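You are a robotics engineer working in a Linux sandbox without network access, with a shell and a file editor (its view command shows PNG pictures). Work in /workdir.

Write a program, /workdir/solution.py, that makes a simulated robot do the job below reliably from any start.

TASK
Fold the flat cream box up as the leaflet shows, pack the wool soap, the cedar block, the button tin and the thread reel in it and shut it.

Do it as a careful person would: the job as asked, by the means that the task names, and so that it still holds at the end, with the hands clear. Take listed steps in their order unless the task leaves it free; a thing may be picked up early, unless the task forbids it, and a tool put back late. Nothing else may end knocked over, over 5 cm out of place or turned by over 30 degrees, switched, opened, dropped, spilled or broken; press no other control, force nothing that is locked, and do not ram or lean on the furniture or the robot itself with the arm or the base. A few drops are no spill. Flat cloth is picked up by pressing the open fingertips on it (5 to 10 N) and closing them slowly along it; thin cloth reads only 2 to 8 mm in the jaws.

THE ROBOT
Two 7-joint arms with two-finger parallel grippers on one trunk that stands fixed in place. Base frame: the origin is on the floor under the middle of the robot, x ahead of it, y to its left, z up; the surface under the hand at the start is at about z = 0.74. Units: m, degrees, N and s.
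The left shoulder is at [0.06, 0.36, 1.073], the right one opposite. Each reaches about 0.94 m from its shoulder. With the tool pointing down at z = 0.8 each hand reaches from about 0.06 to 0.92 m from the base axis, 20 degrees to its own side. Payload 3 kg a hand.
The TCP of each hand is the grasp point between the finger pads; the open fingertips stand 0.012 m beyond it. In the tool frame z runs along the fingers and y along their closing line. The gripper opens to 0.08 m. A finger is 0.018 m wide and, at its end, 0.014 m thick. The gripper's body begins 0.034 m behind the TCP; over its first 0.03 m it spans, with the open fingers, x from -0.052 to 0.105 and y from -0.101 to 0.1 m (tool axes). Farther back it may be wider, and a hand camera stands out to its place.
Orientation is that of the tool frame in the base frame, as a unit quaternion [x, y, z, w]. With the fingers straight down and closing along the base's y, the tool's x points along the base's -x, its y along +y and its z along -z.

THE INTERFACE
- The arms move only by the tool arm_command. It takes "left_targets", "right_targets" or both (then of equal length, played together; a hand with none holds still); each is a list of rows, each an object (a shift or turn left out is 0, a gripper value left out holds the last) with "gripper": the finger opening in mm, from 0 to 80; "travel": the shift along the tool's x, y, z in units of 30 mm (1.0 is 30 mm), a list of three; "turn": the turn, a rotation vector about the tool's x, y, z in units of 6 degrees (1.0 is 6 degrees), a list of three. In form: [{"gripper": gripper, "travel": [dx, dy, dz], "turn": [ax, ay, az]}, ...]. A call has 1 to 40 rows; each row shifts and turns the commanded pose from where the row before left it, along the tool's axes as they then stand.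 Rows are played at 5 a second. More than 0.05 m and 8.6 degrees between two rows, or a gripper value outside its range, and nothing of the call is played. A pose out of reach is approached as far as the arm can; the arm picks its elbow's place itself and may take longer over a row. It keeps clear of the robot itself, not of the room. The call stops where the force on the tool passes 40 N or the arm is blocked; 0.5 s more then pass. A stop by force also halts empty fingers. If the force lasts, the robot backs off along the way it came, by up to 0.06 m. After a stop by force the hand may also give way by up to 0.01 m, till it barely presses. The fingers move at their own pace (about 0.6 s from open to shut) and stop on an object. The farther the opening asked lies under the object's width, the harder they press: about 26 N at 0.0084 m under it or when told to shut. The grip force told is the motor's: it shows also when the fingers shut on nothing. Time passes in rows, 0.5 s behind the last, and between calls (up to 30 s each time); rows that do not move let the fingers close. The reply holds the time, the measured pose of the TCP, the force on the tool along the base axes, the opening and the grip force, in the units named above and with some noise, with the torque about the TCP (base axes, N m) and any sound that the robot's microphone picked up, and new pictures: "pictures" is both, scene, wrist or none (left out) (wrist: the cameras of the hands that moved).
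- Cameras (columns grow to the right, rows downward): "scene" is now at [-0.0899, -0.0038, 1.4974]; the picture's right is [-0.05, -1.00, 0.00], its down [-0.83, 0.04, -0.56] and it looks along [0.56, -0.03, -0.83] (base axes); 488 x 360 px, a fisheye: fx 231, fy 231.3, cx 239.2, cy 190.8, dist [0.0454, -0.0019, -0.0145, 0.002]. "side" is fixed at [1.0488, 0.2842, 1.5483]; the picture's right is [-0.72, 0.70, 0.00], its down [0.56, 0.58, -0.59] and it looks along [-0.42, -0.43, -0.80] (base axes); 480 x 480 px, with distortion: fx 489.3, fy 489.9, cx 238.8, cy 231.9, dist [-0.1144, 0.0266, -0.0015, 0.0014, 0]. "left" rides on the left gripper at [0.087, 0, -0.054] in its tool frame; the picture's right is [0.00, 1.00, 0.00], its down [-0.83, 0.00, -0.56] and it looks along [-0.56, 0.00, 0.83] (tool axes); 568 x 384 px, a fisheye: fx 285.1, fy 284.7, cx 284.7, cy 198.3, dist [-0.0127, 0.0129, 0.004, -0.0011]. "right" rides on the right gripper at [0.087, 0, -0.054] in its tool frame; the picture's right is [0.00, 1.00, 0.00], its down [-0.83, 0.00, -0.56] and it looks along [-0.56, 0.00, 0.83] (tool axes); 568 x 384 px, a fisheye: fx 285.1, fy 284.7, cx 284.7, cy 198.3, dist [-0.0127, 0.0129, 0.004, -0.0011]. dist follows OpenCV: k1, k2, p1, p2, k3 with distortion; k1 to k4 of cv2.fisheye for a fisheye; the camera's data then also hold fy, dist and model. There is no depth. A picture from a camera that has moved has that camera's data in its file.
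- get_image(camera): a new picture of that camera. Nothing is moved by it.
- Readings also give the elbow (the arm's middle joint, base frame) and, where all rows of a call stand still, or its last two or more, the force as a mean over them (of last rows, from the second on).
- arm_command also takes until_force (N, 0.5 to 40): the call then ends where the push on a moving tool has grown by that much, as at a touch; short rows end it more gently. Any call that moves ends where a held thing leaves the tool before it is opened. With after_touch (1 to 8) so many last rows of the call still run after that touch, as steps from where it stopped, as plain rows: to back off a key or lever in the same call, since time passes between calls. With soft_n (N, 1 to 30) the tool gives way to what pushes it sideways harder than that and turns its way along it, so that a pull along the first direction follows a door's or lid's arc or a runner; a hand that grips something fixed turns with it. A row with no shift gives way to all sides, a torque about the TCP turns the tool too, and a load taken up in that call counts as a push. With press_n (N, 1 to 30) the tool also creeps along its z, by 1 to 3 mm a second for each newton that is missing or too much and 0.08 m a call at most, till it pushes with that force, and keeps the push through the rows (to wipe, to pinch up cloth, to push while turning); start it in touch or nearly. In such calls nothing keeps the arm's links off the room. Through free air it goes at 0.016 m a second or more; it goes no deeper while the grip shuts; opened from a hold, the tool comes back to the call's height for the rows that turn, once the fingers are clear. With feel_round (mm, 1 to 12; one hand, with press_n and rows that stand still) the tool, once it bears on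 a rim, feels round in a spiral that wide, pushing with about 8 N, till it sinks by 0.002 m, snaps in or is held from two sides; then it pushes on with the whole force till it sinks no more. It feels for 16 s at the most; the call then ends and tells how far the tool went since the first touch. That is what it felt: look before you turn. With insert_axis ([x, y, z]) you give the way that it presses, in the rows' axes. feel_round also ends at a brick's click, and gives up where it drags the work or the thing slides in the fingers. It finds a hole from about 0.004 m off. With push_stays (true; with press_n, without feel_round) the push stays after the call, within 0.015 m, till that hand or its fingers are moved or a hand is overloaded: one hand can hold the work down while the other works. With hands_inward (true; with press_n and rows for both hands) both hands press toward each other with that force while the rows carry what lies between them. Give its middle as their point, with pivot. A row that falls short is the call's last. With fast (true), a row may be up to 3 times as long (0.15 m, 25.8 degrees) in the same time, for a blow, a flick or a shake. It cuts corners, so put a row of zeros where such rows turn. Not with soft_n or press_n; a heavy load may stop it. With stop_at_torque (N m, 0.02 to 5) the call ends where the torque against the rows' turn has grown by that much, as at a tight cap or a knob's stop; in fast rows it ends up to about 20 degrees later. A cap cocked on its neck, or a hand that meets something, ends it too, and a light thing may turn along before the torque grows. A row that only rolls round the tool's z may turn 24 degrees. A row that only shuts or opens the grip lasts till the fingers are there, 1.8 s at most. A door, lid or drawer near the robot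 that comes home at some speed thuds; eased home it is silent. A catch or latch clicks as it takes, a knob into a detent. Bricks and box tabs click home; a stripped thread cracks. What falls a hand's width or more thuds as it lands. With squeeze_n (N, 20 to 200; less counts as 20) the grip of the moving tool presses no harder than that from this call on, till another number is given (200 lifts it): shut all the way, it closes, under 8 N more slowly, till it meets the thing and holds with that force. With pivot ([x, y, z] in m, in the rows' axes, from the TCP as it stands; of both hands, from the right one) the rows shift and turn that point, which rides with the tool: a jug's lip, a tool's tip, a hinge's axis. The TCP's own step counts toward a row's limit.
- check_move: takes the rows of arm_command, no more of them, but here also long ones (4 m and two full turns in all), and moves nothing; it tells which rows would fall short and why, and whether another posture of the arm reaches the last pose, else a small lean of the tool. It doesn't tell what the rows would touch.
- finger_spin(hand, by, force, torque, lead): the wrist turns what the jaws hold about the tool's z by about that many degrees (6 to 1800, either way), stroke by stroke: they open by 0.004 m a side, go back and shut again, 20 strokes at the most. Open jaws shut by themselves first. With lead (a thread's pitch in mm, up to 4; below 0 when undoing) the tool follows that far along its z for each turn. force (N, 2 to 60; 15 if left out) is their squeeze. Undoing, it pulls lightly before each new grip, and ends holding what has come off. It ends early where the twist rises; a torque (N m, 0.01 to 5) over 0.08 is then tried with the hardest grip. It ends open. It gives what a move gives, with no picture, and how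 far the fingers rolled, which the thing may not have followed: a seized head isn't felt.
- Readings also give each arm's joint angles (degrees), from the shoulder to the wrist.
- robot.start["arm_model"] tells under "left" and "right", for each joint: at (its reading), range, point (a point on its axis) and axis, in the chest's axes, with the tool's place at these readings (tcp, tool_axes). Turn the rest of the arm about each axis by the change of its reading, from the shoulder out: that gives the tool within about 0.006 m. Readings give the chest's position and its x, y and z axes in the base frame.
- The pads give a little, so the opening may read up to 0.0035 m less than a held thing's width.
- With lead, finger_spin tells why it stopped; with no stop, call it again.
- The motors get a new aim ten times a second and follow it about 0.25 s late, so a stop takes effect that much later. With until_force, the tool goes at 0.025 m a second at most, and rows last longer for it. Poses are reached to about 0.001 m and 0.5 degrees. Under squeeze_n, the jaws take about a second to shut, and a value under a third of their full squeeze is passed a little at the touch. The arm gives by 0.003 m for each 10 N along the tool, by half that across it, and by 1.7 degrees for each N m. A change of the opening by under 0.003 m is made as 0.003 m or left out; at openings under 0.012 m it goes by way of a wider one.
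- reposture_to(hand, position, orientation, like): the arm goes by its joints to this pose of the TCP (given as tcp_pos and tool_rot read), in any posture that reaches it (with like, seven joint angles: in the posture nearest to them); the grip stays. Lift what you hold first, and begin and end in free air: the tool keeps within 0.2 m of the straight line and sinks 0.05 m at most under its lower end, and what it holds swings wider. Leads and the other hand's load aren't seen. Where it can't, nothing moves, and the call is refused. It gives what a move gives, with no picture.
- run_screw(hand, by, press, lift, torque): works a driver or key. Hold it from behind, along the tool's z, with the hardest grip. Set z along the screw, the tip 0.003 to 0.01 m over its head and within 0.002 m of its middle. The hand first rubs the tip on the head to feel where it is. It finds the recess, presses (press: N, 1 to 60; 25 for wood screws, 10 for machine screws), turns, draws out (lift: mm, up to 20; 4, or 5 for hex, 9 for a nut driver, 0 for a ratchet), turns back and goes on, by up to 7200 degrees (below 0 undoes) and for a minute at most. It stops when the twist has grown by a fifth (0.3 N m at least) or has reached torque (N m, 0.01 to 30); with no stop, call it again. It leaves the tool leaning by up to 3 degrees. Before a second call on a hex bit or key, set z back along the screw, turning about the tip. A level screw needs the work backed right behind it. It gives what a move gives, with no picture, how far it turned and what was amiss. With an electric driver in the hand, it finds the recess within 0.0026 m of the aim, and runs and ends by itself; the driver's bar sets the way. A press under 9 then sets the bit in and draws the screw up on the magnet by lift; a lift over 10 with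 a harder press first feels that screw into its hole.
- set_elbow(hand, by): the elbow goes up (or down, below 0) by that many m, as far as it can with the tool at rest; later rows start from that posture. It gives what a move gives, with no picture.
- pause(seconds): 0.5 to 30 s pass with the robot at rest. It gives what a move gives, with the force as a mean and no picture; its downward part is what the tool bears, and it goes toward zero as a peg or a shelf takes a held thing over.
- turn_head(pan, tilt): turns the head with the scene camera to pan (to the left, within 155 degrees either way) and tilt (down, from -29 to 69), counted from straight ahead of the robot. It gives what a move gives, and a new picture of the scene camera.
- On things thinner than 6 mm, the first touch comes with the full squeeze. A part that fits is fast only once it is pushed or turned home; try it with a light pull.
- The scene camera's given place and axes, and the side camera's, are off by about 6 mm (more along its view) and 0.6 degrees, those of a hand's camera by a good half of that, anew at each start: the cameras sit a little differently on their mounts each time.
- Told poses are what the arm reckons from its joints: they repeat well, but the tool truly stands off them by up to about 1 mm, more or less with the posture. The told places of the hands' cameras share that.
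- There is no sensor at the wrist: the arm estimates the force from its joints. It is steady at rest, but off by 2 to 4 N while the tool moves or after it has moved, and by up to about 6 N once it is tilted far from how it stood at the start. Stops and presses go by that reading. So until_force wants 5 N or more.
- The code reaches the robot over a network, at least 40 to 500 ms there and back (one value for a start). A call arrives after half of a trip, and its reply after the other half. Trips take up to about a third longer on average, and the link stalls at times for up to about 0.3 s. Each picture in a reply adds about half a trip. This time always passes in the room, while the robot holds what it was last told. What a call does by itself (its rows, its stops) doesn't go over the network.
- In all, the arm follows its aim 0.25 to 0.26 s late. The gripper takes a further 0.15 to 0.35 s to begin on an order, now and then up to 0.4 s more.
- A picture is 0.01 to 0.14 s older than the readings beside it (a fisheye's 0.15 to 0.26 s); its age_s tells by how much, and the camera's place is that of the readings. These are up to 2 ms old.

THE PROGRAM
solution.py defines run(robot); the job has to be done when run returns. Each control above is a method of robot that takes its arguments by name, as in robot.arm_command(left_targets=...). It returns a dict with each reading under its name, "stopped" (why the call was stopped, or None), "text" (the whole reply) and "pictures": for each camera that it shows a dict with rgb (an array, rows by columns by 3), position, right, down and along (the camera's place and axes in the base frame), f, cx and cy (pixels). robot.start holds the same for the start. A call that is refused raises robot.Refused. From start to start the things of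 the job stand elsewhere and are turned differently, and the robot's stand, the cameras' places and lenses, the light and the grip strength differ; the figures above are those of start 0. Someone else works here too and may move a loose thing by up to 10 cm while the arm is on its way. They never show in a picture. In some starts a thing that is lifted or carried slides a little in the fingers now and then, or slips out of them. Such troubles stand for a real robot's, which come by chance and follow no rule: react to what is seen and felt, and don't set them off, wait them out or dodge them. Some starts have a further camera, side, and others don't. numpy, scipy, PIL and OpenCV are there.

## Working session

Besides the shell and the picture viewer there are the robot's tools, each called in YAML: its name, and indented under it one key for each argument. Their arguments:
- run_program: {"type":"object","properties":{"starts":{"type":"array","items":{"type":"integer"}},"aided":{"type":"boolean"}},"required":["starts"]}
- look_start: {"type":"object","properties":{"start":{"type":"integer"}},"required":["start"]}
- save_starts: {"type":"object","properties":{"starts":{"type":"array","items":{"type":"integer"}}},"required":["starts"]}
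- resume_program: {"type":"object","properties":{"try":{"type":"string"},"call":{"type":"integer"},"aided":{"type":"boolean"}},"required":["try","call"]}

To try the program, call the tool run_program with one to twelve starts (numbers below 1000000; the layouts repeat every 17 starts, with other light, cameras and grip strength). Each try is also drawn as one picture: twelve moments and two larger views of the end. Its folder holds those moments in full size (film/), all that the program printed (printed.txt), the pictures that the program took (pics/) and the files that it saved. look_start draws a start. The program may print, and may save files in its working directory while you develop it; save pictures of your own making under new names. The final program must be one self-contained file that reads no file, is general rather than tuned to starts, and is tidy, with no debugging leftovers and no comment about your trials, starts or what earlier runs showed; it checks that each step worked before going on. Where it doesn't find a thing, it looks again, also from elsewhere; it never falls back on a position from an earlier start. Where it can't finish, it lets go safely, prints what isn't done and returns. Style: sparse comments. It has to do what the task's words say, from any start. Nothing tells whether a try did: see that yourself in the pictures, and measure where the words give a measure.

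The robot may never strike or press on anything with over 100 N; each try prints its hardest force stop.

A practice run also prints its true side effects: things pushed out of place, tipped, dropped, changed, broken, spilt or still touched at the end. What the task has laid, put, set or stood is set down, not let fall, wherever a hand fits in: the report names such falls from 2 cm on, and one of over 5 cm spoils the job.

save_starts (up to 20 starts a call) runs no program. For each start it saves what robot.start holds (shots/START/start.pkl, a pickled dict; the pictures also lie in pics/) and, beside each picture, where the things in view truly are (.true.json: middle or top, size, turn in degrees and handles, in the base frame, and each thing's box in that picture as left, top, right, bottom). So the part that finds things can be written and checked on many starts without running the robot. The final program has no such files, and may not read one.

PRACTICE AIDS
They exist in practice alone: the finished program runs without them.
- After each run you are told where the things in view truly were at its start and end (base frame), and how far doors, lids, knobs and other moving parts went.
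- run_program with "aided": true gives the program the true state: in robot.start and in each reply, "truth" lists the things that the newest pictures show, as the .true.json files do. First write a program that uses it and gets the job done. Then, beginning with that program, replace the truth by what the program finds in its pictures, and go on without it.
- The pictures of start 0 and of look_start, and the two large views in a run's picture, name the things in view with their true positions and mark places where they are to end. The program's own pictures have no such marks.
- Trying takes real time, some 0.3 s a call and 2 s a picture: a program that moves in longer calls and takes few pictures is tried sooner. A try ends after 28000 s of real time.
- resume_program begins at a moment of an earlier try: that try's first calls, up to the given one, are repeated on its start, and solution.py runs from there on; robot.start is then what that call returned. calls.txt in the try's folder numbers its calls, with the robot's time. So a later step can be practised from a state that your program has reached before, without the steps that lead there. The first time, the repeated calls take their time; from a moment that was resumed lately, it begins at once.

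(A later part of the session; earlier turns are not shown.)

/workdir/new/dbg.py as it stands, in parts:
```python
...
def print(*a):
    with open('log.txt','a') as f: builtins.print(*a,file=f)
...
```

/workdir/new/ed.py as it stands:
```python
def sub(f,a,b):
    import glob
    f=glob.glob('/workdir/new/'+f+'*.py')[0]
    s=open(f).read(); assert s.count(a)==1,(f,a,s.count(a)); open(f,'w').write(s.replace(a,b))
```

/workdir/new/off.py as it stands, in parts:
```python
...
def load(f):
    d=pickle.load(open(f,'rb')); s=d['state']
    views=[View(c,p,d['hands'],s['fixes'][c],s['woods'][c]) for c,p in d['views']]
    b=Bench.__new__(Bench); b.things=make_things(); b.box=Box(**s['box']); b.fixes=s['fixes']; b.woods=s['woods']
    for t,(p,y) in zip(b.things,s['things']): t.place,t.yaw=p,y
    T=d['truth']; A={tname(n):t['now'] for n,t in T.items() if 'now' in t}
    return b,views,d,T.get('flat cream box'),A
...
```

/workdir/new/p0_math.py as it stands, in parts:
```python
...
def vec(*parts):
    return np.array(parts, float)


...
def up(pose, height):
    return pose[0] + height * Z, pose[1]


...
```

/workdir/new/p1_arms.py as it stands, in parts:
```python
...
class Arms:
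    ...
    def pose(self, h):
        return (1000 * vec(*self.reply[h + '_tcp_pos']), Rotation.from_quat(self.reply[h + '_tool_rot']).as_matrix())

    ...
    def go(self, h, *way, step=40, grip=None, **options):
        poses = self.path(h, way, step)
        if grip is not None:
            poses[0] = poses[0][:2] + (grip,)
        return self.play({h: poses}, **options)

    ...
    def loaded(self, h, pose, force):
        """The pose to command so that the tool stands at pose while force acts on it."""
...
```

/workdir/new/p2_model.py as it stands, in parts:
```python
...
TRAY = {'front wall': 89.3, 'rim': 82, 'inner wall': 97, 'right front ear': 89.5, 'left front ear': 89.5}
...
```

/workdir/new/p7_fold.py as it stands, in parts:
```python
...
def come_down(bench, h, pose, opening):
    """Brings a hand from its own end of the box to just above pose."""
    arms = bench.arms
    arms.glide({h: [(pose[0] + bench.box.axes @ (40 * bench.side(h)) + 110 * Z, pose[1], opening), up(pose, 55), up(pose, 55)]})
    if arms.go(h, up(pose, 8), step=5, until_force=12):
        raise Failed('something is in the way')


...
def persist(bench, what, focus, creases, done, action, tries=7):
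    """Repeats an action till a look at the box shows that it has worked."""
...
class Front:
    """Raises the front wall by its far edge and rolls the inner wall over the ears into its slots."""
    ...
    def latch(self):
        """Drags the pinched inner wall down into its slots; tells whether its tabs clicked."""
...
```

run_program:
  starts: [117,115,118]
  aided: true

```text
start 117: the program ran to its end; ended at 677 s after 428 calls; force stops 0; side effects: none; picture: runs/125_start117/film.png
truly, at the start (base frame, m): flat cream box middle [0.684, 0.075, 0.741], turned 160.0 degrees; wool soap middle [0.853, -0.043, 0.749], turned 25.0 degrees; flat cream box inside top [0.683, 0.074, 0.743], turned 160.0 degrees; cedar block middle [0.878, 0.155, 0.749], turned -126.0 degrees; button tin middle [0.482, 0.121, 0.749], turned -70.0 degrees; thread reel middle [0.478, -0.025, 0.75], turned 47.0 degrees; box leaflet middle [0.641, -0.35, 0.873], turned 168.0 degrees; flat cream box lid flap middle [0.601, -0.154, 0.741], turned to 0.0 degrees (shut 90.0, open 0.0); flat cream box left lid wing middle [0.712, -0.115, 0.741], turned to 0.0 degrees (shut 90.0, open 0.0); flat cream box lid middle [0.627, -0.082, 0.741], turned to -0.0 degrees (shut 90.0, open 0.0); flat cream box right front ear middle [0.619, 0.192, 0.741], turned to -0.0 degrees (shut 90.0, open 0.0); flat cream box right side middle [0.589, 0.11, 0.741], turned to 0.0 degrees (shut 90.0, open 0.0); flat cream box right lid wing middle [0.54, -0.053, 0.741], turned to 0.0 degrees (shut 90.0, open 0.0); flat cream box wall top middle [0.721, 0.178, 0.741], turned to -0.0 degrees (shut 90.0, open 0.0); flat cream box inner wall middle [0.729, 0.199, 0.741], turned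 to 0.0 degrees (shut 90.0, open 0.0); flat cream box front wall middle [0.713, 0.156, 0.741], turned to -0.0 degrees (shut 90.0, open 0.0)
truly, at the end (base frame, m): flat cream box middle [0.593, 0.161, 0.742], turned 179.0 degrees; wool soap middle [0.758, -0.027, 0.749], turned 23.0 degrees; flat cream box inside top [0.593, 0.159, 0.743], turned 179.0 degrees; cedar block middle [0.756, 0.199, 0.749], turned 175.0 degrees; button tin middle [0.464, -0.1, 0.749], turned -70.0 degrees; thread reel middle [0.839, 0.198, 0.75], turned 47.0 degrees; flat cream box wall top middle [0.594, 0.224, 0.781], turned to 80.2 degrees (shut 90.0, open 0.0); flat cream box inner wall middle [0.594, 0.22, 0.762], turned to 98.6 degrees (shut 90.0, open 0.0); flat cream box front wall middle [0.594, 0.227, 0.761], turned to 89.3 degrees (shut 90.0, open 0.0); flat cream box right front ear middle [0.537, 0.225, 0.761], turned to 89.5 degrees (shut 90.0, open 0.0); flat cream box left front ear middle [0.652, 0.223, 0.762], turned to 89.5 degrees (shut 90.0, open 0.0); flat cream box lid middle [0.589, -0.007, 0.741], turned to 0.0 degrees (shut 90.0, open 0.0); flat cream box left lid wing middle [0.664, -0.011, 0.756], turned to 96.3 degrees (shut 90.0, open 0.0); flat cream box right lid wing middle [0.513, -0.007, 0.756], turned to 94.1 degrees (shut 90.0, open 0.0); flat cream box left back ear middle [0.651, 0.095, 0.762], turned to 86.7 degrees (shut 90.0, open 0.0); flat cream box right back ear middle [0.532, 0.098, 0.761], turned to 87.1 degrees (shut 90.0, open 0.0)
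truly, parts that move: flat cream box lid flap turns from 90 (shut) to 0 (open) degrees: 0 at the start, 0 to 94.6 on the way, 49.1 at the end; flat cream box left lid wing turns from 90 (shut) to 0 (open) degrees: 0 at the start, 0 to 161.3 on the way, 96.3 at the end; flat cream box lid turns from 90 (shut) to 0 (open) degrees: -0 at the start, -0 to 0.1 on the way, 0 at the end; flat cream box right front ear turns from 90 (shut) to 0 (open) degrees: -0 at the start, -53.6 to 156.9 on the way, 89.5 at the end; flat cream box right side turns from 90 (shut) to 0 (open) degrees: 0 at the start, 0 to 152.9 on the way, 90.7 at the end; flat cream box right lid wing turns from 90 (shut) to 0 (open) degrees: 0 at the start, 0 to 157.7 on the way, 94.1 at the end; flat cream box wall top turns from 90 (shut) to 0 (open) degrees: -0 at the start, -0 to 98.8 on the way, 80.2 at the end; flat cream box inner wall turns from 90 (shut) to 0 (open) degrees: 0 at the start, 0 to 109.3 on the way, 98.6 at the end

start 115: the program ran to its end; ended at 672 s after 413 calls; force stops 1, the hardest at 40 N; side effects: none; picture: runs/125_start115/film.png
truly, at the start (base frame, m): flat cream box middle [0.659, 0.004, 0.741], turned -172.0 degrees; wool soap middle [0.873, -0.105, 0.749], turned 100.0 degrees; flat cream box inside top [0.66, 0.002, 0.743], turned -172.0 degrees; cedar block middle [0.862, 0.055, 0.749], turned -151.0 degrees; button tin middle [0.529, 0.156, 0.749], turned -141.0 degrees; thread reel middle [0.451, 0.157, 0.75], turned -153.0 degrees; flat cream box right lid wing middle [0.591, -0.177, 0.741], turned to 0.0 degrees (shut 90.0, open 0.0); flat cream box right back ear middle [0.571, -0.094, 0.741], turned to 0.0 degrees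 (shut 90.0, open 0.0); box leaflet middle [0.63, -0.469, 0.873], turned -176.0 degrees; flat cream box lid flap middle [0.692, -0.238, 0.741], turned to 0.0 degrees (shut 90.0, open 0.0); flat cream box lid middle [0.682, -0.162, 0.741], turned to -0.0 degrees (shut 90.0, open 0.0); flat cream box inner wall middle [0.642, 0.134, 0.741], turned to 0.0 degrees (shut 90.0, open 0.0); flat cream box right side middle [0.559, -0.01, 0.741], turned to 0.0 degrees (shut 90.0, open 0.0); flat cream box back wall middle [0.671, -0.082, 0.741], turned to -0.0 degrees (shut 90.0, open 0.0); flat cream box wall top middle [0.645, 0.112, 0.741], turned to -0.0 degrees (shut 90.0, open 0.0); flat cream box front wall middle [0.648, 0.089, 0.741], turned to -0.0 degrees (shut 90.0, open 0.0)
truly, at the end (base frame, m): flat cream box middle [0.625, 0.054, 0.742], turned -179.0 degrees; wool soap middle [0.792, -0.016, 0.749], turned 47.0 degrees; flat cream box inside top [0.625, 0.052, 0.743], turned -179.0 degrees; cedar block middle [0.838, 0.069, 0.749], turned 152.0 degrees; button tin middle [0.803, 0.156, 0.749], turned -141.0 degrees; thread reel middle [0.424, 0.157, 0.75], turned -153.0 degrees; flat cream box inner wall middle [0.624, 0.124, 0.782], turned to 63.4 degrees (shut 90.0, open 0.0); flat cream box wall top middle [0.623, 0.144, 0.776], turned to 54.4 degrees (shut 90.0, open 0.0); flat cream box front wall middle [0.624, 0.133, 0.757], turned to 51.7 degrees (shut 90.0, open 0.0); flat cream box right front ear middle [0.566, 0.117, 0.761], turned to 89.3 degrees (shut 90.0, open 0.0); flat cream box left front ear middle [0.682, 0.119, 0.762], turned to 87.8 degrees (shut 90.0, open 0.0); flat cream box lid middle [0.628, -0.113, 0.741], turned to 0.0 degrees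 (shut 90.0, open 0.0); flat cream box right lid wing middle [0.552, -0.117, 0.756], turned to 94.5 degrees (shut 90.0, open 0.0); flat cream box left lid wing middle [0.702, -0.114, 0.756], turned to 98.5 degrees (shut 90.0, open 0.0); flat cream box right back ear middle [0.566, -0.011, 0.761], turned to 87.7 degrees (shut 90.0, open 0.0); flat cream box left back ear middle [0.686, -0.009, 0.762], turned to 87.7 degrees (shut 90.0, open 0.0)
truly, parts that move: flat cream box right lid wing turns from 90 (shut) to 0 (open) degrees: 0 at the start, 0 to 158.3 on the way, 94.5 at the end; flat cream box right back ear turns from 90 (shut) to 0 (open) degrees: 0 at the start, -41.7 to 153.9 on the way, 87.7 at the end; flat cream box lid flap turns from 90 (shut) to 0 (open) degrees: 0 at the start, 0 to 95.6 on the way, 50 at the end; flat cream box lid turns from 90 (shut) to 0 (open) degrees: -0 at the start, -0 to 0.1 on the way, 0 at the end; flat cream box inner wall turns from 90 (shut) to 0 (open) degrees: 0 at the start, 0 to 109.3 on the way, 63.4 at the end; flat cream box right side turns from 90 (shut) to 0 (open) degrees: 0 at the start, 0 to 149.7 on the way, 88.8 at the end; flat cream box back wall turns from 90 (shut) to 0 (open) degrees: -0 at the start, -0.3 to 0.3 on the way, -0 at the end; flat cream box wall top turns from 90 (shut) to 0 (open) degrees: -0 at the start, -0 to 98.5 on the way, 54.4 at the end

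start 118: the program ran to its end; ended at 630 s after 394 calls; force stops 0; side effects: none; picture: runs/125_start118/film.png
truly, at the start (base frame, m): flat cream box middle [0.567, 0.008, 0.741], turned -179.0 degrees; wool soap middle [0.74, 0.134, 0.749], turned 75.0 degrees; flat cream box inside top [0.567, 0.006, 0.743], turned -179.0 degrees; cedar block middle [0.742, -0.042, 0.749], turned -28.0 degrees; button tin middle [0.409, 0.18, 0.749], turned 114.0 degrees; thread reel middle [0.373, -0.077, 0.75], turned -69.0 degrees; box leaflet middle [0.586, -0.394, 0.873], turned 169.0 degrees; flat cream box left lid wing middle [0.662, -0.16, 0.741], turned to 0.0 degrees (shut 90.0, open 0.0); flat cream box lid flap middle [0.573, -0.236, 0.741], turned to 0.0 degrees (shut 90.0, open 0.0); flat cream box lid middle [0.571, -0.159, 0.741], turned to -0.0 degrees (shut 90.0, open 0.0); flat cream box left back ear middle [0.67, -0.075, 0.741], turned to 0.0 degrees (shut 90.0, open 0.0); flat cream box back wall middle [0.569, -0.079, 0.741], turned to -0.0 degrees (shut 90.0, open 0.0); flat cream box inner wall middle [0.564, 0.139, 0.741], turned to 0.0 degrees (shut 90.0, open 0.0); flat cream box right lid wing middle [0.48, -0.164, 0.741], turned to 0.0 degrees (shut 90.0, open 0.0); flat cream box wall top middle [0.565, 0.117, 0.741], turned to -0.0 degrees (shut 90.0, open 0.0); flat cream box right front ear middle [0.464, 0.093, 0.741], turned to -0.0 degrees (shut 90.0, open 0.0)
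truly, at the end (base frame, m): flat cream box middle [0.572, 0.12, 0.742], turned -179.0 degrees; wool soap middle [0.773, 0.132, 0.749], turned 11.0 degrees; flat cream box inside top [0.572, 0.118, 0.743], turned -179.0 degrees; cedar block middle [0.772, -0.045, 0.749], turned 0.0 degrees; button tin middle [0.381, 0.177, 0.749], turned 114.0 degrees; thread reel middle [0.373, -0.077, 0.75], turned -69.0 degrees; flat cream box wall top middle [0.571, 0.183, 0.781], turned to 80.6 degrees (shut 90.0, open 0.0); flat cream box inner wall middle [0.571, 0.18, 0.762], turned to 98.2 degrees (shut 90.0, open 0.0); flat cream box front wall middle [0.571, 0.187, 0.761], turned to 89.3 degrees (shut 90.0, open 0.0); flat cream box left front ear middle [0.628, 0.184, 0.762], turned to 89.5 degrees (shut 90.0, open 0.0); flat cream box right front ear middle [0.513, 0.182, 0.761], turned to 89.5 degrees (shut 90.0, open 0.0); flat cream box lid middle [0.574, -0.047, 0.741], turned to 0.0 degrees (shut 90.0, open 0.0); flat cream box left lid wing middle [0.649, -0.049, 0.756], turned to 95.9 degrees (shut 90.0, open 0.0); flat cream box right lid wing middle [0.498, -0.051, 0.756], turned to 95.6 degrees (shut 90.0, open 0.0); flat cream box left back ear middle [0.632, 0.057, 0.762], turned to 87.6 degrees (shut 90.0, open 0.0); flat cream box right back ear middle [0.513, 0.055, 0.761], turned to 87.1 degrees (shut 90.0, open 0.0)
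truly, parts that move: flat cream box left lid wing turns from 90 (shut) to 0 (open) degrees: 0 at the start, 0 to 160.7 on the way, 95.9 at the end; flat cream box lid flap turns from 90 (shut) to 0 (open) degrees: 0 at the start, 0 to 96.8 on the way, 50.5 at the end; flat cream box lid turns from 90 (shut) to 0 (open) degrees: -0 at the start, -0.1 to 0.1 on the way, 0 at the end; flat cream box left back ear turns from 90 (shut) to 0 (open) degrees: 0 at the start, -28.7 to 154.2 on the way, 87.6 at the end; flat cream box back wall turns from 90 (shut) to 0 (open) degrees: -0 at the start, -0.1 to 0.1 on the way, -0.1 at the end; flat cream box inner wall turns from 90 (shut) to 0 (open) degrees: 0 at the start, -0.8 to 100 on the way, 98.2 at the end; flat cream box right lid wing turns from 90 (shut) to 0 (open) degrees: 0 at the start, 0 to 160.1 on the way, 95.6 at the end; flat cream box wall top turns from 90 (shut) to 0 (open) degrees: -0 at the start, -0.1 to 98.6 on the way, 80.6 at the end
```

```bash
cd /workdir/new; ./sm 3; grep -n "drag" ../runs/125_start117/trace.txt
```

```text
06:51:04
=== 125_start115
  survey 39 near 380 left 200 foot -368 | 
  arrange 94  | 53 tin l150/10/11 528,158 off 0,-1 e 1,-1,0,0; 69 reel l90/0/10 450,158 off 0,-0 e 0,-1,0,0
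  fold_sides 145  | 121 Rside=88; 145 Lside=88
  fold_ears 193  | 168 Rbe=90 Lbe=89; 193 Rside=89 Rfe=90 Lside=88 Lfe=91
  fold_front 257  | 217 front=12; STOP 244 stopped in row 2 (left hand):  40 N ; 257 front=90
  fold_wings 332  | 283 Rwing=4; 308 Rwing=94; 332 Lwing=99
  fold_flap 358  | 358 flap=51
  fetch 413  | 374 soap r270/-29/13 871,-103 off 0,-1 e 0,-1,0,0; 399 front=89(52); INSPECT 406 cedar block [-213.  -11.] -29 None e[-1. -2.] z9 tilt 0; 406 block l330/-29/13 858,57 off 5,-5 e -1,-2,0,0; 413 front=89(52)
   
=== 125_start117
  survey 39 near 380 left 244 foot -248 | 
  arrange 115  | 53 tin l90/0/29 480,117 off 0,0 e 0,0,0,0; 70 reel r270/0/11 475,-30 off 0,1 e -1,0,0,0
  fold_sides 167  | 142 Rside=89; 167 Lside=87
  fold_ears 217  | 190 Rbe=89 Lbe=89; 217 Rside=90 Rfe=89 Lside=87 Lfe=90
  fold_front 286  | 241 front=12; H263; NOTE 270 click, click; 286 front=88
  fold_wings 338  | 314 Rwing=93; 338 Lwing=97
  fold_flap 364  | 364 flap=50
  fetch 428  | INSPECT 388 wool soap [-169.  182.] 23 None e[-1.  1.] z9 tilt 0; 388 soap r0/-38/31 849,-46 off 2,-186 e -0,1,-1,0; 403 block l90/19/12 873,154 off -0,-2 e -0,-1,-3,0; 419 reel l150/19/30 696,-183 off 3,-2 e 0,0,0,0
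   
=== 125_start118
  survey 39 near 284 left 248 foot -294 | 
  arrange 120  | INSPECT 65 wool soap [-211. -119.] 8 None e[ 2. -2.] z9 tilt 0; 65 soap l0/0/11 741,133 off 4,-2 e 2,-2,-2,0; 80 block r180/-10/12 742,-42 off -1,-1 e -1,0,0,0; 96 tin l90/0/11 411,178 off 1,1 e 0,0,0,0
  fold_sides 172  | 147 Rside=89; 172 Lside=87
  fold_ears 221  | 195 Rbe=88 Lbe=89; 221 Rside=90 Rfe=89 Lside=87 Lfe=91
  fold_front 295  | 246 front=13; H270; NOTE 270 click, click; 295 front=89
  fold_wings 363  | 319 Rwing=10; 339 Rwing=95; 363 Lwing=96
  fold_flap 390  | 390 flap=51
  fetch 394  | 
   
```

```bash
cd /workdir/runs; awk '$1>=218 && $1<=258' 125_start115/trace.txt | cut -c1-130; grep -n "look" 125_start115/log.txt | tail -12 | cut -c1-200; echo; awk '$1>=258 && $1<=282' 125_start118/trace.txt | cut -c1-130; grep -h "40 N\|limit" 1[012]*/log.txt | grep STOP | wc -l
```

```text
218 350 come_down<pin R[0.3 80.4 130.7] lag[0.2 -0.3 0.4] F[-2 0 2] g0 o0.3 l374 e-316
219 351 come_down<pin R[-0.5 64.7 89 ] lag[-0.4 0 0.2] F[-2 -1 4] g0 o0.4 l374 e-318
220 352 come_down<pin R[-0.3 44.7 61.5] lag[-0.3 0 0.2] F[-1 1 2] g0 o0.4 l374 e-304
221 354 come_down<pin R[-0.7 44.9 15 ] lag[-0.7 0.2 0.7] F[-3 -1 2] g0 o0.4 l374 e-298
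222 357 pin<action R[0.3 44.4 6.2] lag[-1.7 -0.2 9.8] F[3 -1 22] g0 o0.5 l374 e-298
223 358 come_down<bend L[0.1 -162.9 156 ] lag[0.2 -0.4 0.5] F[-1 2 -0] g44 r F[2 -1 21] o0.2 l373 e-298
224 359 come_down<bend L[-0.2 -195.7 139.6] lag[-0.1 0 0.9] F[0 1 -1] g44 r F[3 -1 22] o0.2 l372 e-298
225 361 come_down<bend L[0 -229.6 122.2] lag[0 -0.8 0.3] F[0 2 -2] g44 r F[2 -1 21] o0.2 l377 e-298
226 362 come_down<bend L[0.8 -189 67.3] lag[0.8 -0.1 0.4] F[-1 1 -0] g44 r F[2 -1 21] o0.2 l365 e-298
227 364 come_down<bend L[-0.9 -189.3 20.1] lag[-0.9 -0.4 0.2] F[0 -1 -1] g44 r F[2 -1 21] o0.1 l363 e-298
228 366 bend<action L[-0.6 -177.7 32 ] lag[-0.9 -1.5 0 ] F[0 -1 -2] g43 r F[1 -1 21] o0.2 l358 e-298
229 372 bend<action L[-1.3 -82.7 61.3] lag[-1.3 0.5 2.3] F[-1 0 2] g44 r F[0 -1 20] o0.3 l333 e-298
230 374 roll<action R[-1.7 115.3 76.7] lag[-0.9 0.6 0.6] F[-3 1 3] g0 o0.0 l333 e-347
231 375 roll<action L[-1.5 -71.1 55.4] lag[-1.4 0.3 1.4] F[-1 1 3] g41 o0.5 l316 e-347
232 376 roll<action L[-1.4 -65.1 49.1] lag[-1.4 0.4 2.1] F[0 0 1] g38 o0.2 l312 e-347
233 378 roll<action L[-1.6 -61.5 43.5] lag[-1.6 -0.1 2.5] F[0 -1 4] g38 o0.2 l310 e-347
234 379 roll<action L[-1.6 -59.5 36.3] lag[-1.6 -0.5 3.2] F[1 -1 7] g34 o0.3 l307 e-347
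235 380 roll<action L[-2.1 -56.3 30.5] lag[-2 1.1 4.4] F[1 0 9] g31 o0.4 l309 e-347
236 381 roll<action L[-1.9 -54.4 22.6] lag[-1.9 1.5 3.6] F[-1 1 8] g28 o0.5 l308 e-347
237 382 roll<action L[-1.6 -55.7 16.5] lag[-1.6 0.2 3.4] F[-1 1 5] g28 o0.4 l308 e-347
238 383 roll<action L[-1.6 -56.3 10.8] lag[-1.6 -0.4 2.7] F[1 0 6] g29 o0.3 l307 e-347
239 384 roll<action L[-1.2 -58.5 9.6] lag[-1.1 -0.5 1.6] F[1 -1 4] g23 o0.2 l306 e-347
240 386 roll<action L[-1.6 -60.1 9.6] lag[-1.6 -0.2 1.6] F[1 1 1] g17 o0.3 l307 e-347
241 387 roll<action L[-1.2 -62.7 8.3] lag[-1.1 -0.7 0.2] F[0 1 -1] g10 o0.4 l307 e-347
242 393 roll<action L[-1.3 -62.5 8.5] lag[-1.2 0 0.5] F[0 2 -1] g10 o0.3 l308 e-347
243 394 latch<action L[-1.2 -63.2 3.5] lag[-2.2 -0.3 4.4] F[1 1 6] g10 o0.4 l308 e-347
244 395 latch<action L[-1.5 -63.2 3.3] lag[0 0 0] F[0 2 -1] g9 o0.0 l309 e-347
245 396 ease_off<attempt L[-1.4 -63.2 3.2] lag[0.1 0 -0.1] F[0 1 -1] g25 R[-1.8 115 76.5] lag[0 0 0.1] F[-3 0 2] g16 o0.0 l308 e-3
246 397 ease_off<attempt L[-1.5 -63.2 6.7] lag[-0.1 0 -0.5] F[-1 -1 0] g25 R[-1.6 115.2 80.8] lag[0.2 0.2 0.3] F[-2 0 2] g16 o0.1 
247 399 fly<look L[-0.9 -63.5 138.5] lag[0.6 -0.3 0.4] F[0 1 -3] g25 R[-1.4 114.8 139.4] lag[0.4 -0.2 0.4] F[-2 0 3] g16 o0.1 l322
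247 399 fly<look L[-0.9 -63.5 138.5] lag[0.6 -0.3 0.4] F[0 1 -3] g25 R[-1.4 114.8 139.4] lag[0.4 -0.2 0.4] F[-2 0 3] g16 o0.1 l322
248 400 fly<look L[-0.8 -63.3 138.2] lag[0.6 -0.1 0.1] F[0 1 -2] g25 R[-1.3 114.7 139.3] lag[0.5 -0.3 0.2] F[-2 0 3] g16 o0.0 l322
249 401 fly<look L[4.9 -134.5 202.1] lag[0.9 0.4 -0.5] F[0 1 -2] g25 R[6.7 191.9 194 ] lag[-0.2 -0.1 -0.5] F[0 -1 2] g16 o0.3 l349
250 402 fly<look L[10.5 -206.3 267.2] lag[1.2 0.1 0 ] F[0 1 -3] g25 R[15.3 269 249.8] lag[-0.3 0 -0.4] F[-2 0 1] g16 o0.4 l354 e-3
251 405 fly<look L[15.8 -278.2 331.9] lag[1.1 -0.1 0.1] F[0 1 -1] g25 R[24 345.4 305.6] lag[-0.2 -0.7 -0.3] F[-2 0 2] g16 o0.3 l35
252 406 fly<look L[17.3 -295.6 347.9] lag[1.3 0.4 0 ] F[1 1 -1] g25 R[31.1 403.5 348.9] lag[0.3 -0.3 1 ] F[-2 -1 2] g16 o0.3 l352 
253 408 fly<look L[7.4 -201.2 247.6] lag[0 -0.2 -0.4] F[1 0 -1] g80 R[18.5 270.5 277.4] lag[-0.2 0.4 -1.2] F[-3 0 3] g80 o0.3 l356
254 409 fly<look L[-0.8 -130.2 172.4] lag[-0.9 -0.2 -0.6] F[0 1 -1] g80 R[6.6 136.8 206.9] lag[0.4 0.1 -1.3] F[-3 1 1] g80 o0.4 l3
255 411 fly<look L[-0.7 -130.7 172.6] lag[-0.8 -0.7 -0.4] F[1 0 -2] g80 R[-0.1 70.2 171.8] lag[-0.1 0.1 -1.2] F[-1 2 1] g80 o0.3 l
258 416 fly<look L[0.2 12.7 173.1] lag[0.1 -1.3 0.1] F[1 1 -1] g80 R[0.9 212.3 172.8] lag[0.6 -1.8 0 ] F[-2 -1 3] g80 o0.3 l310 e-
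30:  look 399 ag=0.63 at [624.9  53.  740.1] 180.8 err [-0.1 -1. ] -0.2 front=89(52) rim=82(54) inner=97(63)
31:  look 399 ag=0.63 at [624.9  53.2 740.1] 180.8 err [-0.1 -0.8] -0.2 front=89(52) rim=82(54) inner=97(63)
32:  look 399 ag=0.54 at [624.9  49.7 740.1] 180.8 err [-0.1 -4.3] -0.2 front=89(52) rim=82(54) inner=97(63)
33:  look 399 ag=0.63 at [624.9  53.  740.1] 180.8 err [-0.1 -1. ] -0.2 front=89(52) rim=82(54) inner=97(63)
34:  look 399 ag=0.51 at [625.   46.8 740.1] 180.8 err [ 0.  -7.2] -0.2 front=89(52) rim=82(54) inner=97(63)
35:  look 399 ag=0.39 at [624.6  73.2 740.1] 180.8 err [-0.4 19.2] -0.2 front=89(52) rim=82(54) inner=97(63)
38:  look 413 ag=0.64 at [625.1  53.4 740.1] 180.8 err [ 0.1 -0.6] -0.2 front=89(52) rim=82(54) inner=97(63)
39:  look 413 ag=0.64 at [625.1  53.5 740.1] 180.8 err [ 0.1 -0.5] -0.2 front=89(52) rim=82(54) inner=97(63)
40:  look 413 ag=0.62 at [625.1  52.1 740.1] 180.8 err [ 0.1 -1.9] -0.2 front=89(52) rim=82(54) inner=97(63)
41:  look 413 ag=0.64 at [625.1  53.4 740.1] 180.8 err [ 0.1 -0.6] -0.2 front=89(52) rim=82(54) inner=97(63)
42:  look 413 ag=0.52 at [625.2  48.8 740.1] 180.8 err [ 0.2 -5.2] -0.2 front=89(52) rim=82(54) inner=97(63)
43:  look 413 ag=0.39 at [624.8  75.  740.1] 180.9 err [-0.2 21. ] -0.1 front=89(52) rim=82(54) inner=97(63)

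258 411 bend<action L[-1.1 -83.1 60.1] lag[-1.1 0.1 1.2] F[0 0 2] g44 r F[2 2 21] o0.3 l376 e-261
259 413 roll<action R[-1.3 114 76.3] lag[-0.5 -0.6 0 ] F[-1 0 1] g0 o0.5 l375 e-317
260 414 roll<action L[-1 -71 54.5] lag[-1 0.4 0.5] F[-1 0 1] g41 o0.4 l359 e-317
261 416 roll<action L[-1 -65.1 47.8] lag[-1 0.4 0.8] F[-2 1 2] g38 o0.3 l355 e-317
262 417 roll<action L[-0.8 -61.5 42.3] lag[-0.8 0 1.3] F[0 2 4] g38 o0.3 l357 e-317
263 418 roll<action L[-1 -59.8 35.7] lag[-0.9 -0.9 2.7] F[2 0 6] g34 o0.4 l356 e-317
264 419 roll<action L[-1.9 -57.2 29.4] lag[-1.8 0.2 3.4] F[0 1 9] g30 o0.4 l355 e-317
265 420 roll<action L[-2 -55.3 22 ] lag[-2 0.6 3 ] F[0 1 7] g28 o0.2 l353 e-317
266 421 roll<action L[-1.5 -55.8 15.3] lag[-1.5 0.1 2.3] F[-1 2 5] g28 o0.2 l352 e-317
267 422 roll<action L[-2.1 -55.4 11 ] lag[-2.1 0.5 3 ] F[0 -1 6] g28 o0.1 l351 e-317
268 423 roll<action L[-1.7 -57.1 9.6] lag[-1.7 0.8 1.6] F[-2 2 4] g23 o0.2 l352 e-317
269 424 roll<action L[-1.4 -60.1 9.8] lag[-1.3 -0.2 1.8] F[0 0 5] g17 o0.4 l353 e-317
270 426 roll<action L[-1.5 -61.9 7.8] lag[0 0 0] F[1 0 1] g10 o0.0 l353 e-317
271 427 roll<action L[0 -62.6 8 ] lag[0 -0.2 0 ] F[-1 2 -1] g10 o0.3 l354 e-317
272 428 latch<action L[-0.4 -62.5 7.9] lag[-1.2 0.3 8.5] F[4 -1 17] g10 o0.7 l353 e-317
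273 430 latch<action L[-0.7 -62.5 4.1] lag[-2.3 0.6 7.8] F[2 -2 17] g10 o0.4 l352 e-317
274 431 latch<action L[-0.7 -62.4 3.3] lag[-2.8 0.9 9.4] F[0 -2 20] g10 o0.6 l352 e-317
275 432 latch<action L[-0.8 -62.4 3.2] lag[-3.2 1 10.8] F[-1 -2 24] g10 o0.6 l352 e-317
276 433 latch<action L[0.3 -62.5 3.1] lag[0.3 -0.1 0.1] F[0 1 0] g10 o0.3 l352 e-317
277 435 latch<action L[0.3 -62.7 3.3] lag[0.3 -0.3 0.3] F[0 1 -1] g60 o0.3 l352 e-317
278 437 latch<action L[-0.1 -62.3 70.4] lag[-0.1 0.1 0.4] F[1 3 -2] g60 o0.3 l358 e-317
279 438 come_down<press L[0.2 -102.9 156.3] lag[0.2 0 0.3] F[2 1 -2] g0 o0.4 l361 e-317
280 439 come_down<press L[0.1 -62.7 101.2] lag[0.1 0.3 0.2] F[2 1 0] g0 o0.0 l357 e-318
281 442 come_down<press L[0.2 -63.1 54.4] lag[0.2 -0.1 0.4] F[1 2 -0] g0 o0.1 l359 e-317
282 444 press<action L[0.9 -62.9 42.8] lag[-0.2 0.5 5.2] F[5 1 12] g0 o0.3 l358 e-317
18
```

```bash
cd /workdir/runs; for d in 1[012]*; do [ -f $d/log.txt ] && grep "STOP.*limit" $d/log.txt | while read a n rest; do echo "$d $(echo $rest | cut -c12-32) :: $(grep "^$n " $d/trace.txt | head -1 | cut -c1-110)"; done; done; echo; for d in 1[12]*; do [ -f $d/log.txt ] && grep -q "## fold_front" $d/log.txt && echo -n "$(grep NOTE $d/log.txt | grep -o click | wc -l) "; done
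```

```text
100_start20 row 3 (right hand): t :: 42 72 slide_blank<attempt L[0.6 -42 3.1] lag[0 0 0] F[1 1 1] g80 R[-1.3 158.4 3.2] lag[0 0 0] F[1 0 2] g80 e-3
100_start22 row 10 (left hand): t :: 77 103 push_over<action L[131.7 -34.6 3.4] lag[0 0 0] F[-1 -1 0] g1 e-306
100_start23 row 7 (right hand): t :: 332 591 fly<carry L[175.9 18.8 181.2] lag[0 0 0] F[0 0 -0] g80 R[79.1 284.6 294.4] lag[0 0 0] F[-2 0 -1] g80 e
102_start27 row 1 (right hand): t :: 168 302 lift<action L[0.2 -168.3 49 ] lag[0 0 0] F[0 0 -0] g44 e-335
102_start27 row 3 (left hand): th :: 293 534 raise_back<<lambda> R[-0.8 231.9 14.4] lag[0 0 0] F[0 0 -2] g24 e-345
107_start28 row 13 (left hand): t :: 51 75 slide_blank<attempt L[-48.2 -108.5 3.6] lag[0 0 0] F[1 0 0] g80 R[28.6 76.2 2.9] lag[0 0 0] F[1 0 3] g80
107_start30 row 3 (left hand): th :: 285 543 raise_back<<lambda> R[-0.5 233.4 15.6] lag[0 0 0] F[0 1 0] g24 e-340
107_start31 row 4 (right hand): t :: 164 321 pin<action R[1.6 44.3 6.7] lag[0 0 0] F[-1 1 -0] g0 e-326
107_start33 row 10 (left hand): t :: 97 151 push_over<action L[136.9 -35.2 3.3] lag[0 0 0] F[0 1 2] g10 e-242
115_start72 row 1 (left hand): th :: 271 416 lift<action R[0.5 -165.7 49.5] lag[0 0 0] F[-1 -3 1] g44 o0.0 e-352
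118_start67 row 10 (right hand):  :: 288 586 push_over<action R[119.8 192.9 3.1] lag[0 0 0] F[3 0 3] g0 o0.0 l311 e-345
120_start66 row 10 (left hand): t :: 133 207 push_over<action L[133.2 -34.7 3 ] lag[0 0 0] F[-2 0 -1] g1 o0.0 l435 e-250
120_start70 row 10 (left hand): t :: 96 123 push_over<action L[134.3 -32.9 3.8] lag[0 0 0] F[0 2 1] g10 o0.0 l383 e-279
120_start70 row 8 (left hand): th :: 115 153 push_over<action L[135.3 -34.5 3.5] lag[0 0 0] F[1 -2 1] g10 o0.0 l377 e-279
120_start71 row 12 (right hand):  :: 66 106 slide_blank<attempt L[-12.3 -107.9 3.5] lag[0 0 0] F[0 -3 2] g80 R[-42.2 89.3 3.3] lag[0 0 0] F[1 -1 4]
122_start83 row 9 (left hand): th :: 133 203 push_over<action L[136.3 -34.9 3.6] lag[0 0 0] F[-1 0 -1] g10 o0.0 l435 e-251
123_start80 row 5 (left hand): th :: 65 95 slide_blank<attempt L[-4.5 -58.7 3.2] lag[0 0 0] F[-1 -1 0] g80 R[-3 141.9 3.1] lag[0 0 0] F[0 0 0] g80 
125_start115 row 2 (left hand): th :: 244 395 latch<action L[-1.5 -63.2 3.3] lag[0 0 0] F[0 2 -1] g9 o0.0 l309 e-347

2 2 2 2 2 2 2 2 2 2 2 2 2 2 2 2 2 2 2 2 2 2 2 2 2 2 2 2 2 2 2 2 2 2 2 2 2 2 2 0 2 2 
```

```bash
cd /workdir/runs; grep "look \(257\|283\|308\|332\|358\)" 125_start115/log.txt | cut -c1-200; grep -h "look.*front=\(89\|90\|88\).*rim" 12[23]*/log.txt | cut -c50-130 | head -5; python3 - <<'EOF'
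import pickle,numpy as np
from PIL import Image
ims=[]
for f in ('125_start115/look_257.pkl','125_start118/look_295.pkl'):
    d=pickle.load(open(f,'rb')); 
    print({n[15:]:t['now'] for n,t in d['truth'].items() if 'now' in t})
    ims.append(d['views'][1][1]['rgb'][110:270,140:430])
Image.fromarray(np.vstack(ims)).resize((870,960),Image.BICUBIC).save('/tmp/a.png')
EOF
```

```text
  look 257 ag=0.64 at [623.5  54.8 740.1] 181.1 err [-0.5 -0.2] 0.1 front=57(90) rim=-0(70) inner=-0(108)
  look 257 ag=0.80 at [623.5  54.7 740.1] 181.1 err [-0.5 -0.3] 0.1 front=90(90) rim=81(70) inner=83(108)
  look 283 ag=0.66 at [623.9  54.  740.1] 181.3 err [-0.1 -1. ] 0.3 rim=82(54) inner=97(63) Rwing=4
  look 308 ag=0.67 at [623.3  53.9 740.1] 181.4 err [ 0.3 -1.1] 0.4 rim=82(54) inner=97(63) Rwing=94(94)
  look 332 ag=0.67 at [624.6  52.8 740.1] 181.0 err [-0.4 -1.2] 0.0 inner=97(63) Lwing=99(99)
  look 358 ag=0.67 at [625.3  52.1 740.1] 180.8 err [ 0.3 -1.9] -0.2 inner=97(63) flap=51(50)
rr [-0.5 -0.6] 0.7 front=89(89) rim=88(80) inner=80(98)
rr [-1.  -0.1] 0.4 front=89(89) rim=93(81) inner=74(98)
rr [0.3 0.7] -0.1 front=88(89) rim=101(82) inner=68(97)
rr [-0.3 -0.5] 0.1 front=89(89) rim=89(80) inner=78(99)
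rr [-0.2  0.7] 0.2 front=89(89) rim=93(80) inner=74(99)
{'wall top': 70.2, 'right back ear': 87.7, 'left back ear': 87.7, 'front wall': 89.6, 'inner wall': 107.7, 'back wall': -0.1, 'right front ear': 89.5, 'left front ear': 89.5, 'right side': 88.9, 'left side': 87.9}
{'wall top': 80.6, 'left back ear': 87.7, 'front wall': 89.3, 'right back ear': 87.2, 'inner wall': 98.2, 'back wall': -0.0, 'left front ear': 89.5, 'right front ear': 89.5, 'left side': 88.3, 'right side': 90.1}
```

View /tmp/a.png

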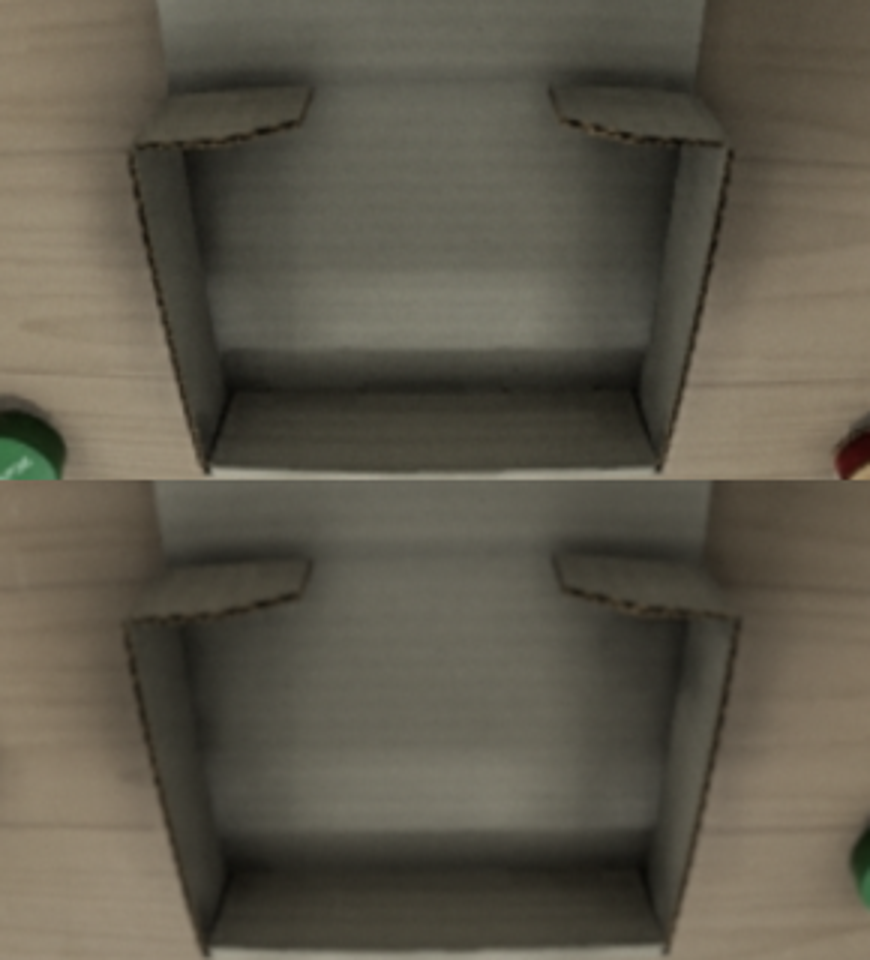

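```bash
cd /workdir/new; python3 - <<'EOF'
from ed import sub
sub('p1','''        self.reply = robot.start
''','''        self.reply, self.clicks = robot.start, 0
''')
sub('p1','''            stop = self.reply['stopped']
''','''            self.clicks += self.reply['text'].count('click')
            stop = self.reply['stopped']
''')
sub('p7','''        """Drags the pinched inner wall down into its slots; tells whether its tabs clicked."""
        arms, h = self.arms, self.hand
        pinch, clicks = arms.aim[h], arms.reply['text'].count('click')
        for force in (12, 20, 26, 30):
            if clicks < 2:
                arms.go(h, arms.loaded(h, up(pinch, -4), force * Z), step=3)
                clicks += arms.reply['text'].count('click')
        arms.go(h, up(pinch, -5), step=4)
        arms.go(h, arms.aim[h], grip=60)
        arms.go(h, up(pinch, 62), step=10)
        return clicks >= 2

    def press(self):
        arms, h, rim = self.arms, self.hand, self.box.pose(vec(0, -63, 43), self.R)
        come_down(self.bench, h, up(rim, 3), 0)
        arms.go(h, arms.loaded(h, rim, 14 * Z), step=3)
''','''        """Drags the pinched inner wall down into its slots."""
        arms, h, pinch = self.arms, self.hand, self.arms.aim[self.hand]
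        self.bear_down(up(pinch, -4))
        arms.go(h, up(pinch, -5), step=4)
        arms.go(h, arms.aim[h], grip=60)
        arms.go(h, up(pinch, 62), step=10)

    def press(self):
        rim = self.box.pose(vec(0, -63, 43), self.R)
        come_down(self.bench, self.hand, up(rim, 3), 0)
        self.bear_down(rim)

    def bear_down(self, pose):
        for force in (12, 19, 24, 28):
            if self.arms.clicks < 2:
                self.arms.go(self.hand, self.arms.loaded(self.hand, pose, force * Z), step=3)
''')
sub('p7','''    """The front wall stays upright only once the tabs hold it."""
    def action(count):
        front, angles = Front(bench), bench.box.angles
''','''    """The front wall stays upright only once both its tabs have clicked home."""
    def holds(angles):
        return angles['front wall'] > 84 and (bench.arms.clicks >= 2 or len(presses) == 2)

    def action(count):
        front, angles = Front(bench), bench.box.angles
        if angles['front wall'] > 84:
            front.press()
            return presses.append(count)
        bench.arms.clicks, presses[:] = 0, []
''')
sub('p7','''        if not front.latch():
            front.press()
        angles.update(TRAY)

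    creases = {'front wall': (0, 93), 'rim': (0, 100), 'inner wall': (0, 110)}
    persist(bench, 'rolling the front wall', -30, creases, lambda angles: angles['front wall'] > 84, action, 10)
''','''        angles.update(TRAY)
        front.latch()

    presses, creases = [], {'front wall': (0, 93), 'rim': (0, 100), 'inner wall': (0, 110)}
    persist(bench, 'rolling the front wall', -30, creases, holds, action, 12)
''')
EOF
./bld 125_start115 257 fold_front fold_front
```

```text
(no output)
```

resume_program:
  try: "125_start115"
  call: 257
  aided: true

```text
start 115: the program ran to its end; ended at 466 s after 61 calls; force stops 1, the hardest at 40 N; side effects: none; picture: runs/126_start115/film.png
truly, at the start (base frame, m): flat cream box middle [0.659, 0.004, 0.741], turned -172.0 degrees; wool soap middle [0.873, -0.105, 0.749], turned 100.0 degrees; flat cream box inside top [0.66, 0.002, 0.743], turned -172.0 degrees; cedar block middle [0.862, 0.055, 0.749], turned -151.0 degrees; button tin middle [0.529, 0.156, 0.749], turned -141.0 degrees; thread reel middle [0.451, 0.157, 0.75], turned -153.0 degrees; flat cream box right lid wing middle [0.591, -0.177, 0.741], turned to 0.0 degrees (shut 90.0, open 0.0); flat cream box right back ear middle [0.571, -0.094, 0.741], turned to 0.0 degrees (shut 90.0, open 0.0); box leaflet middle [0.63, -0.469, 0.873], turned -176.0 degrees; flat cream box lid flap middle [0.692, -0.238, 0.741], turned to 0.0 degrees (shut 90.0, open 0.0); flat cream box lid middle [0.682, -0.162, 0.741], turned to -0.0 degrees (shut 90.0, open 0.0); flat cream box inner wall middle [0.642, 0.134, 0.741], turned to 0.0 degrees (shut 90.0, open 0.0); flat cream box right side middle [0.559, -0.01, 0.741],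 turned to 0.0 degrees (shut 90.0, open 0.0); flat cream box back wall middle [0.671, -0.082, 0.741], turned to -0.0 degrees (shut 90.0, open 0.0); flat cream box wall top middle [0.645, 0.112, 0.741], turned to -0.0 degrees (shut 90.0, open 0.0); flat cream box front wall middle [0.648, 0.089, 0.741], turned to -0.0 degrees (shut 90.0, open 0.0)
truly, at the end (base frame, m): flat cream box middle [0.624, 0.055, 0.742], turned -179.0 degrees; wool soap middle [0.873, -0.105, 0.749], turned 100.0 degrees; flat cream box inside top [0.624, 0.053, 0.743], turned -179.0 degrees; cedar block middle [0.862, 0.055, 0.749], turned -151.0 degrees; button tin middle [0.803, 0.156, 0.749], turned -141.0 degrees; thread reel middle [0.424, 0.157, 0.75], turned -153.0 degrees; flat cream box wall top middle [0.622, 0.119, 0.782], turned to 70.2 degrees (shut 90.0, open 0.0); flat cream box left back ear middle [0.685, -0.008, 0.762], turned to 87.7 degrees (shut 90.0, open 0.0); flat cream box right back ear middle [0.565, -0.01, 0.761], turned to 87.7 degrees (shut 90.0, open 0.0); flat cream box front wall middle [0.622, 0.122, 0.761], turned to 89.6 degrees (shut 90.0, open 0.0); flat cream box inner wall middle [0.622, 0.115, 0.764], turned to 107.7 degrees (shut 90.0, open 0.0); flat cream box back wall middle [0.625, -0.031, 0.742], turned to -0.1 degrees (shut 90.0, open 0.0); flat cream box left front ear middle [0.68, 0.12, 0.762], turned to 89.5 degrees (shut 90.0, open 0.0); flat cream box right front ear middle [0.565, 0.117, 0.761], turned to 89.5 degrees (shut 90.0, open 0.0); flat cream box right side middle [0.542, 0.053, 0.761], turned to 88.9 degrees (shut 90.0, open 0.0); flat cream box left side middle [0.706, 0.057, 0.761], turned to 87.9 degrees (shut 90.0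, open 0.0)
truly, parts that move: flat cream box right lid wing turns from 90 (shut) to 0 (open) degrees: 0 at the start, 0 to 0.1 on the way, 0.1 at the end; flat cream box right back ear turns from 90 (shut) to 0 (open) degrees: 0 at the start, -41.7 to 153.9 on the way, 87.7 at the end; flat cream box lid flap turns from 90 (shut) to 0 (open) degrees: 0 at the start, 0 to 0 on the way, 0 at the end; flat cream box lid turns from 90 (shut) to 0 (open) degrees: -0 at the start, -0 to -0 on the way, 0 at the end; flat cream box inner wall turns from 90 (shut) to 0 (open) degrees: 0 at the start, 0 to 109.3 on the way, 107.7 at the end; flat cream box right side turns from 90 (shut) to 0 (open) degrees: 0 at the start, 0 to 149.7 on the way, 88.9 at the end; flat cream box back wall turns from 90 (shut) to 0 (open) degrees: -0 at the start, -0.3 to 0.3 on the way, -0.1 at the end; flat cream box wall top turns from 90 (shut) to 0 (open) degrees: -0 at the start, -0 to 98.5 on the way, 70.2 at the end
```

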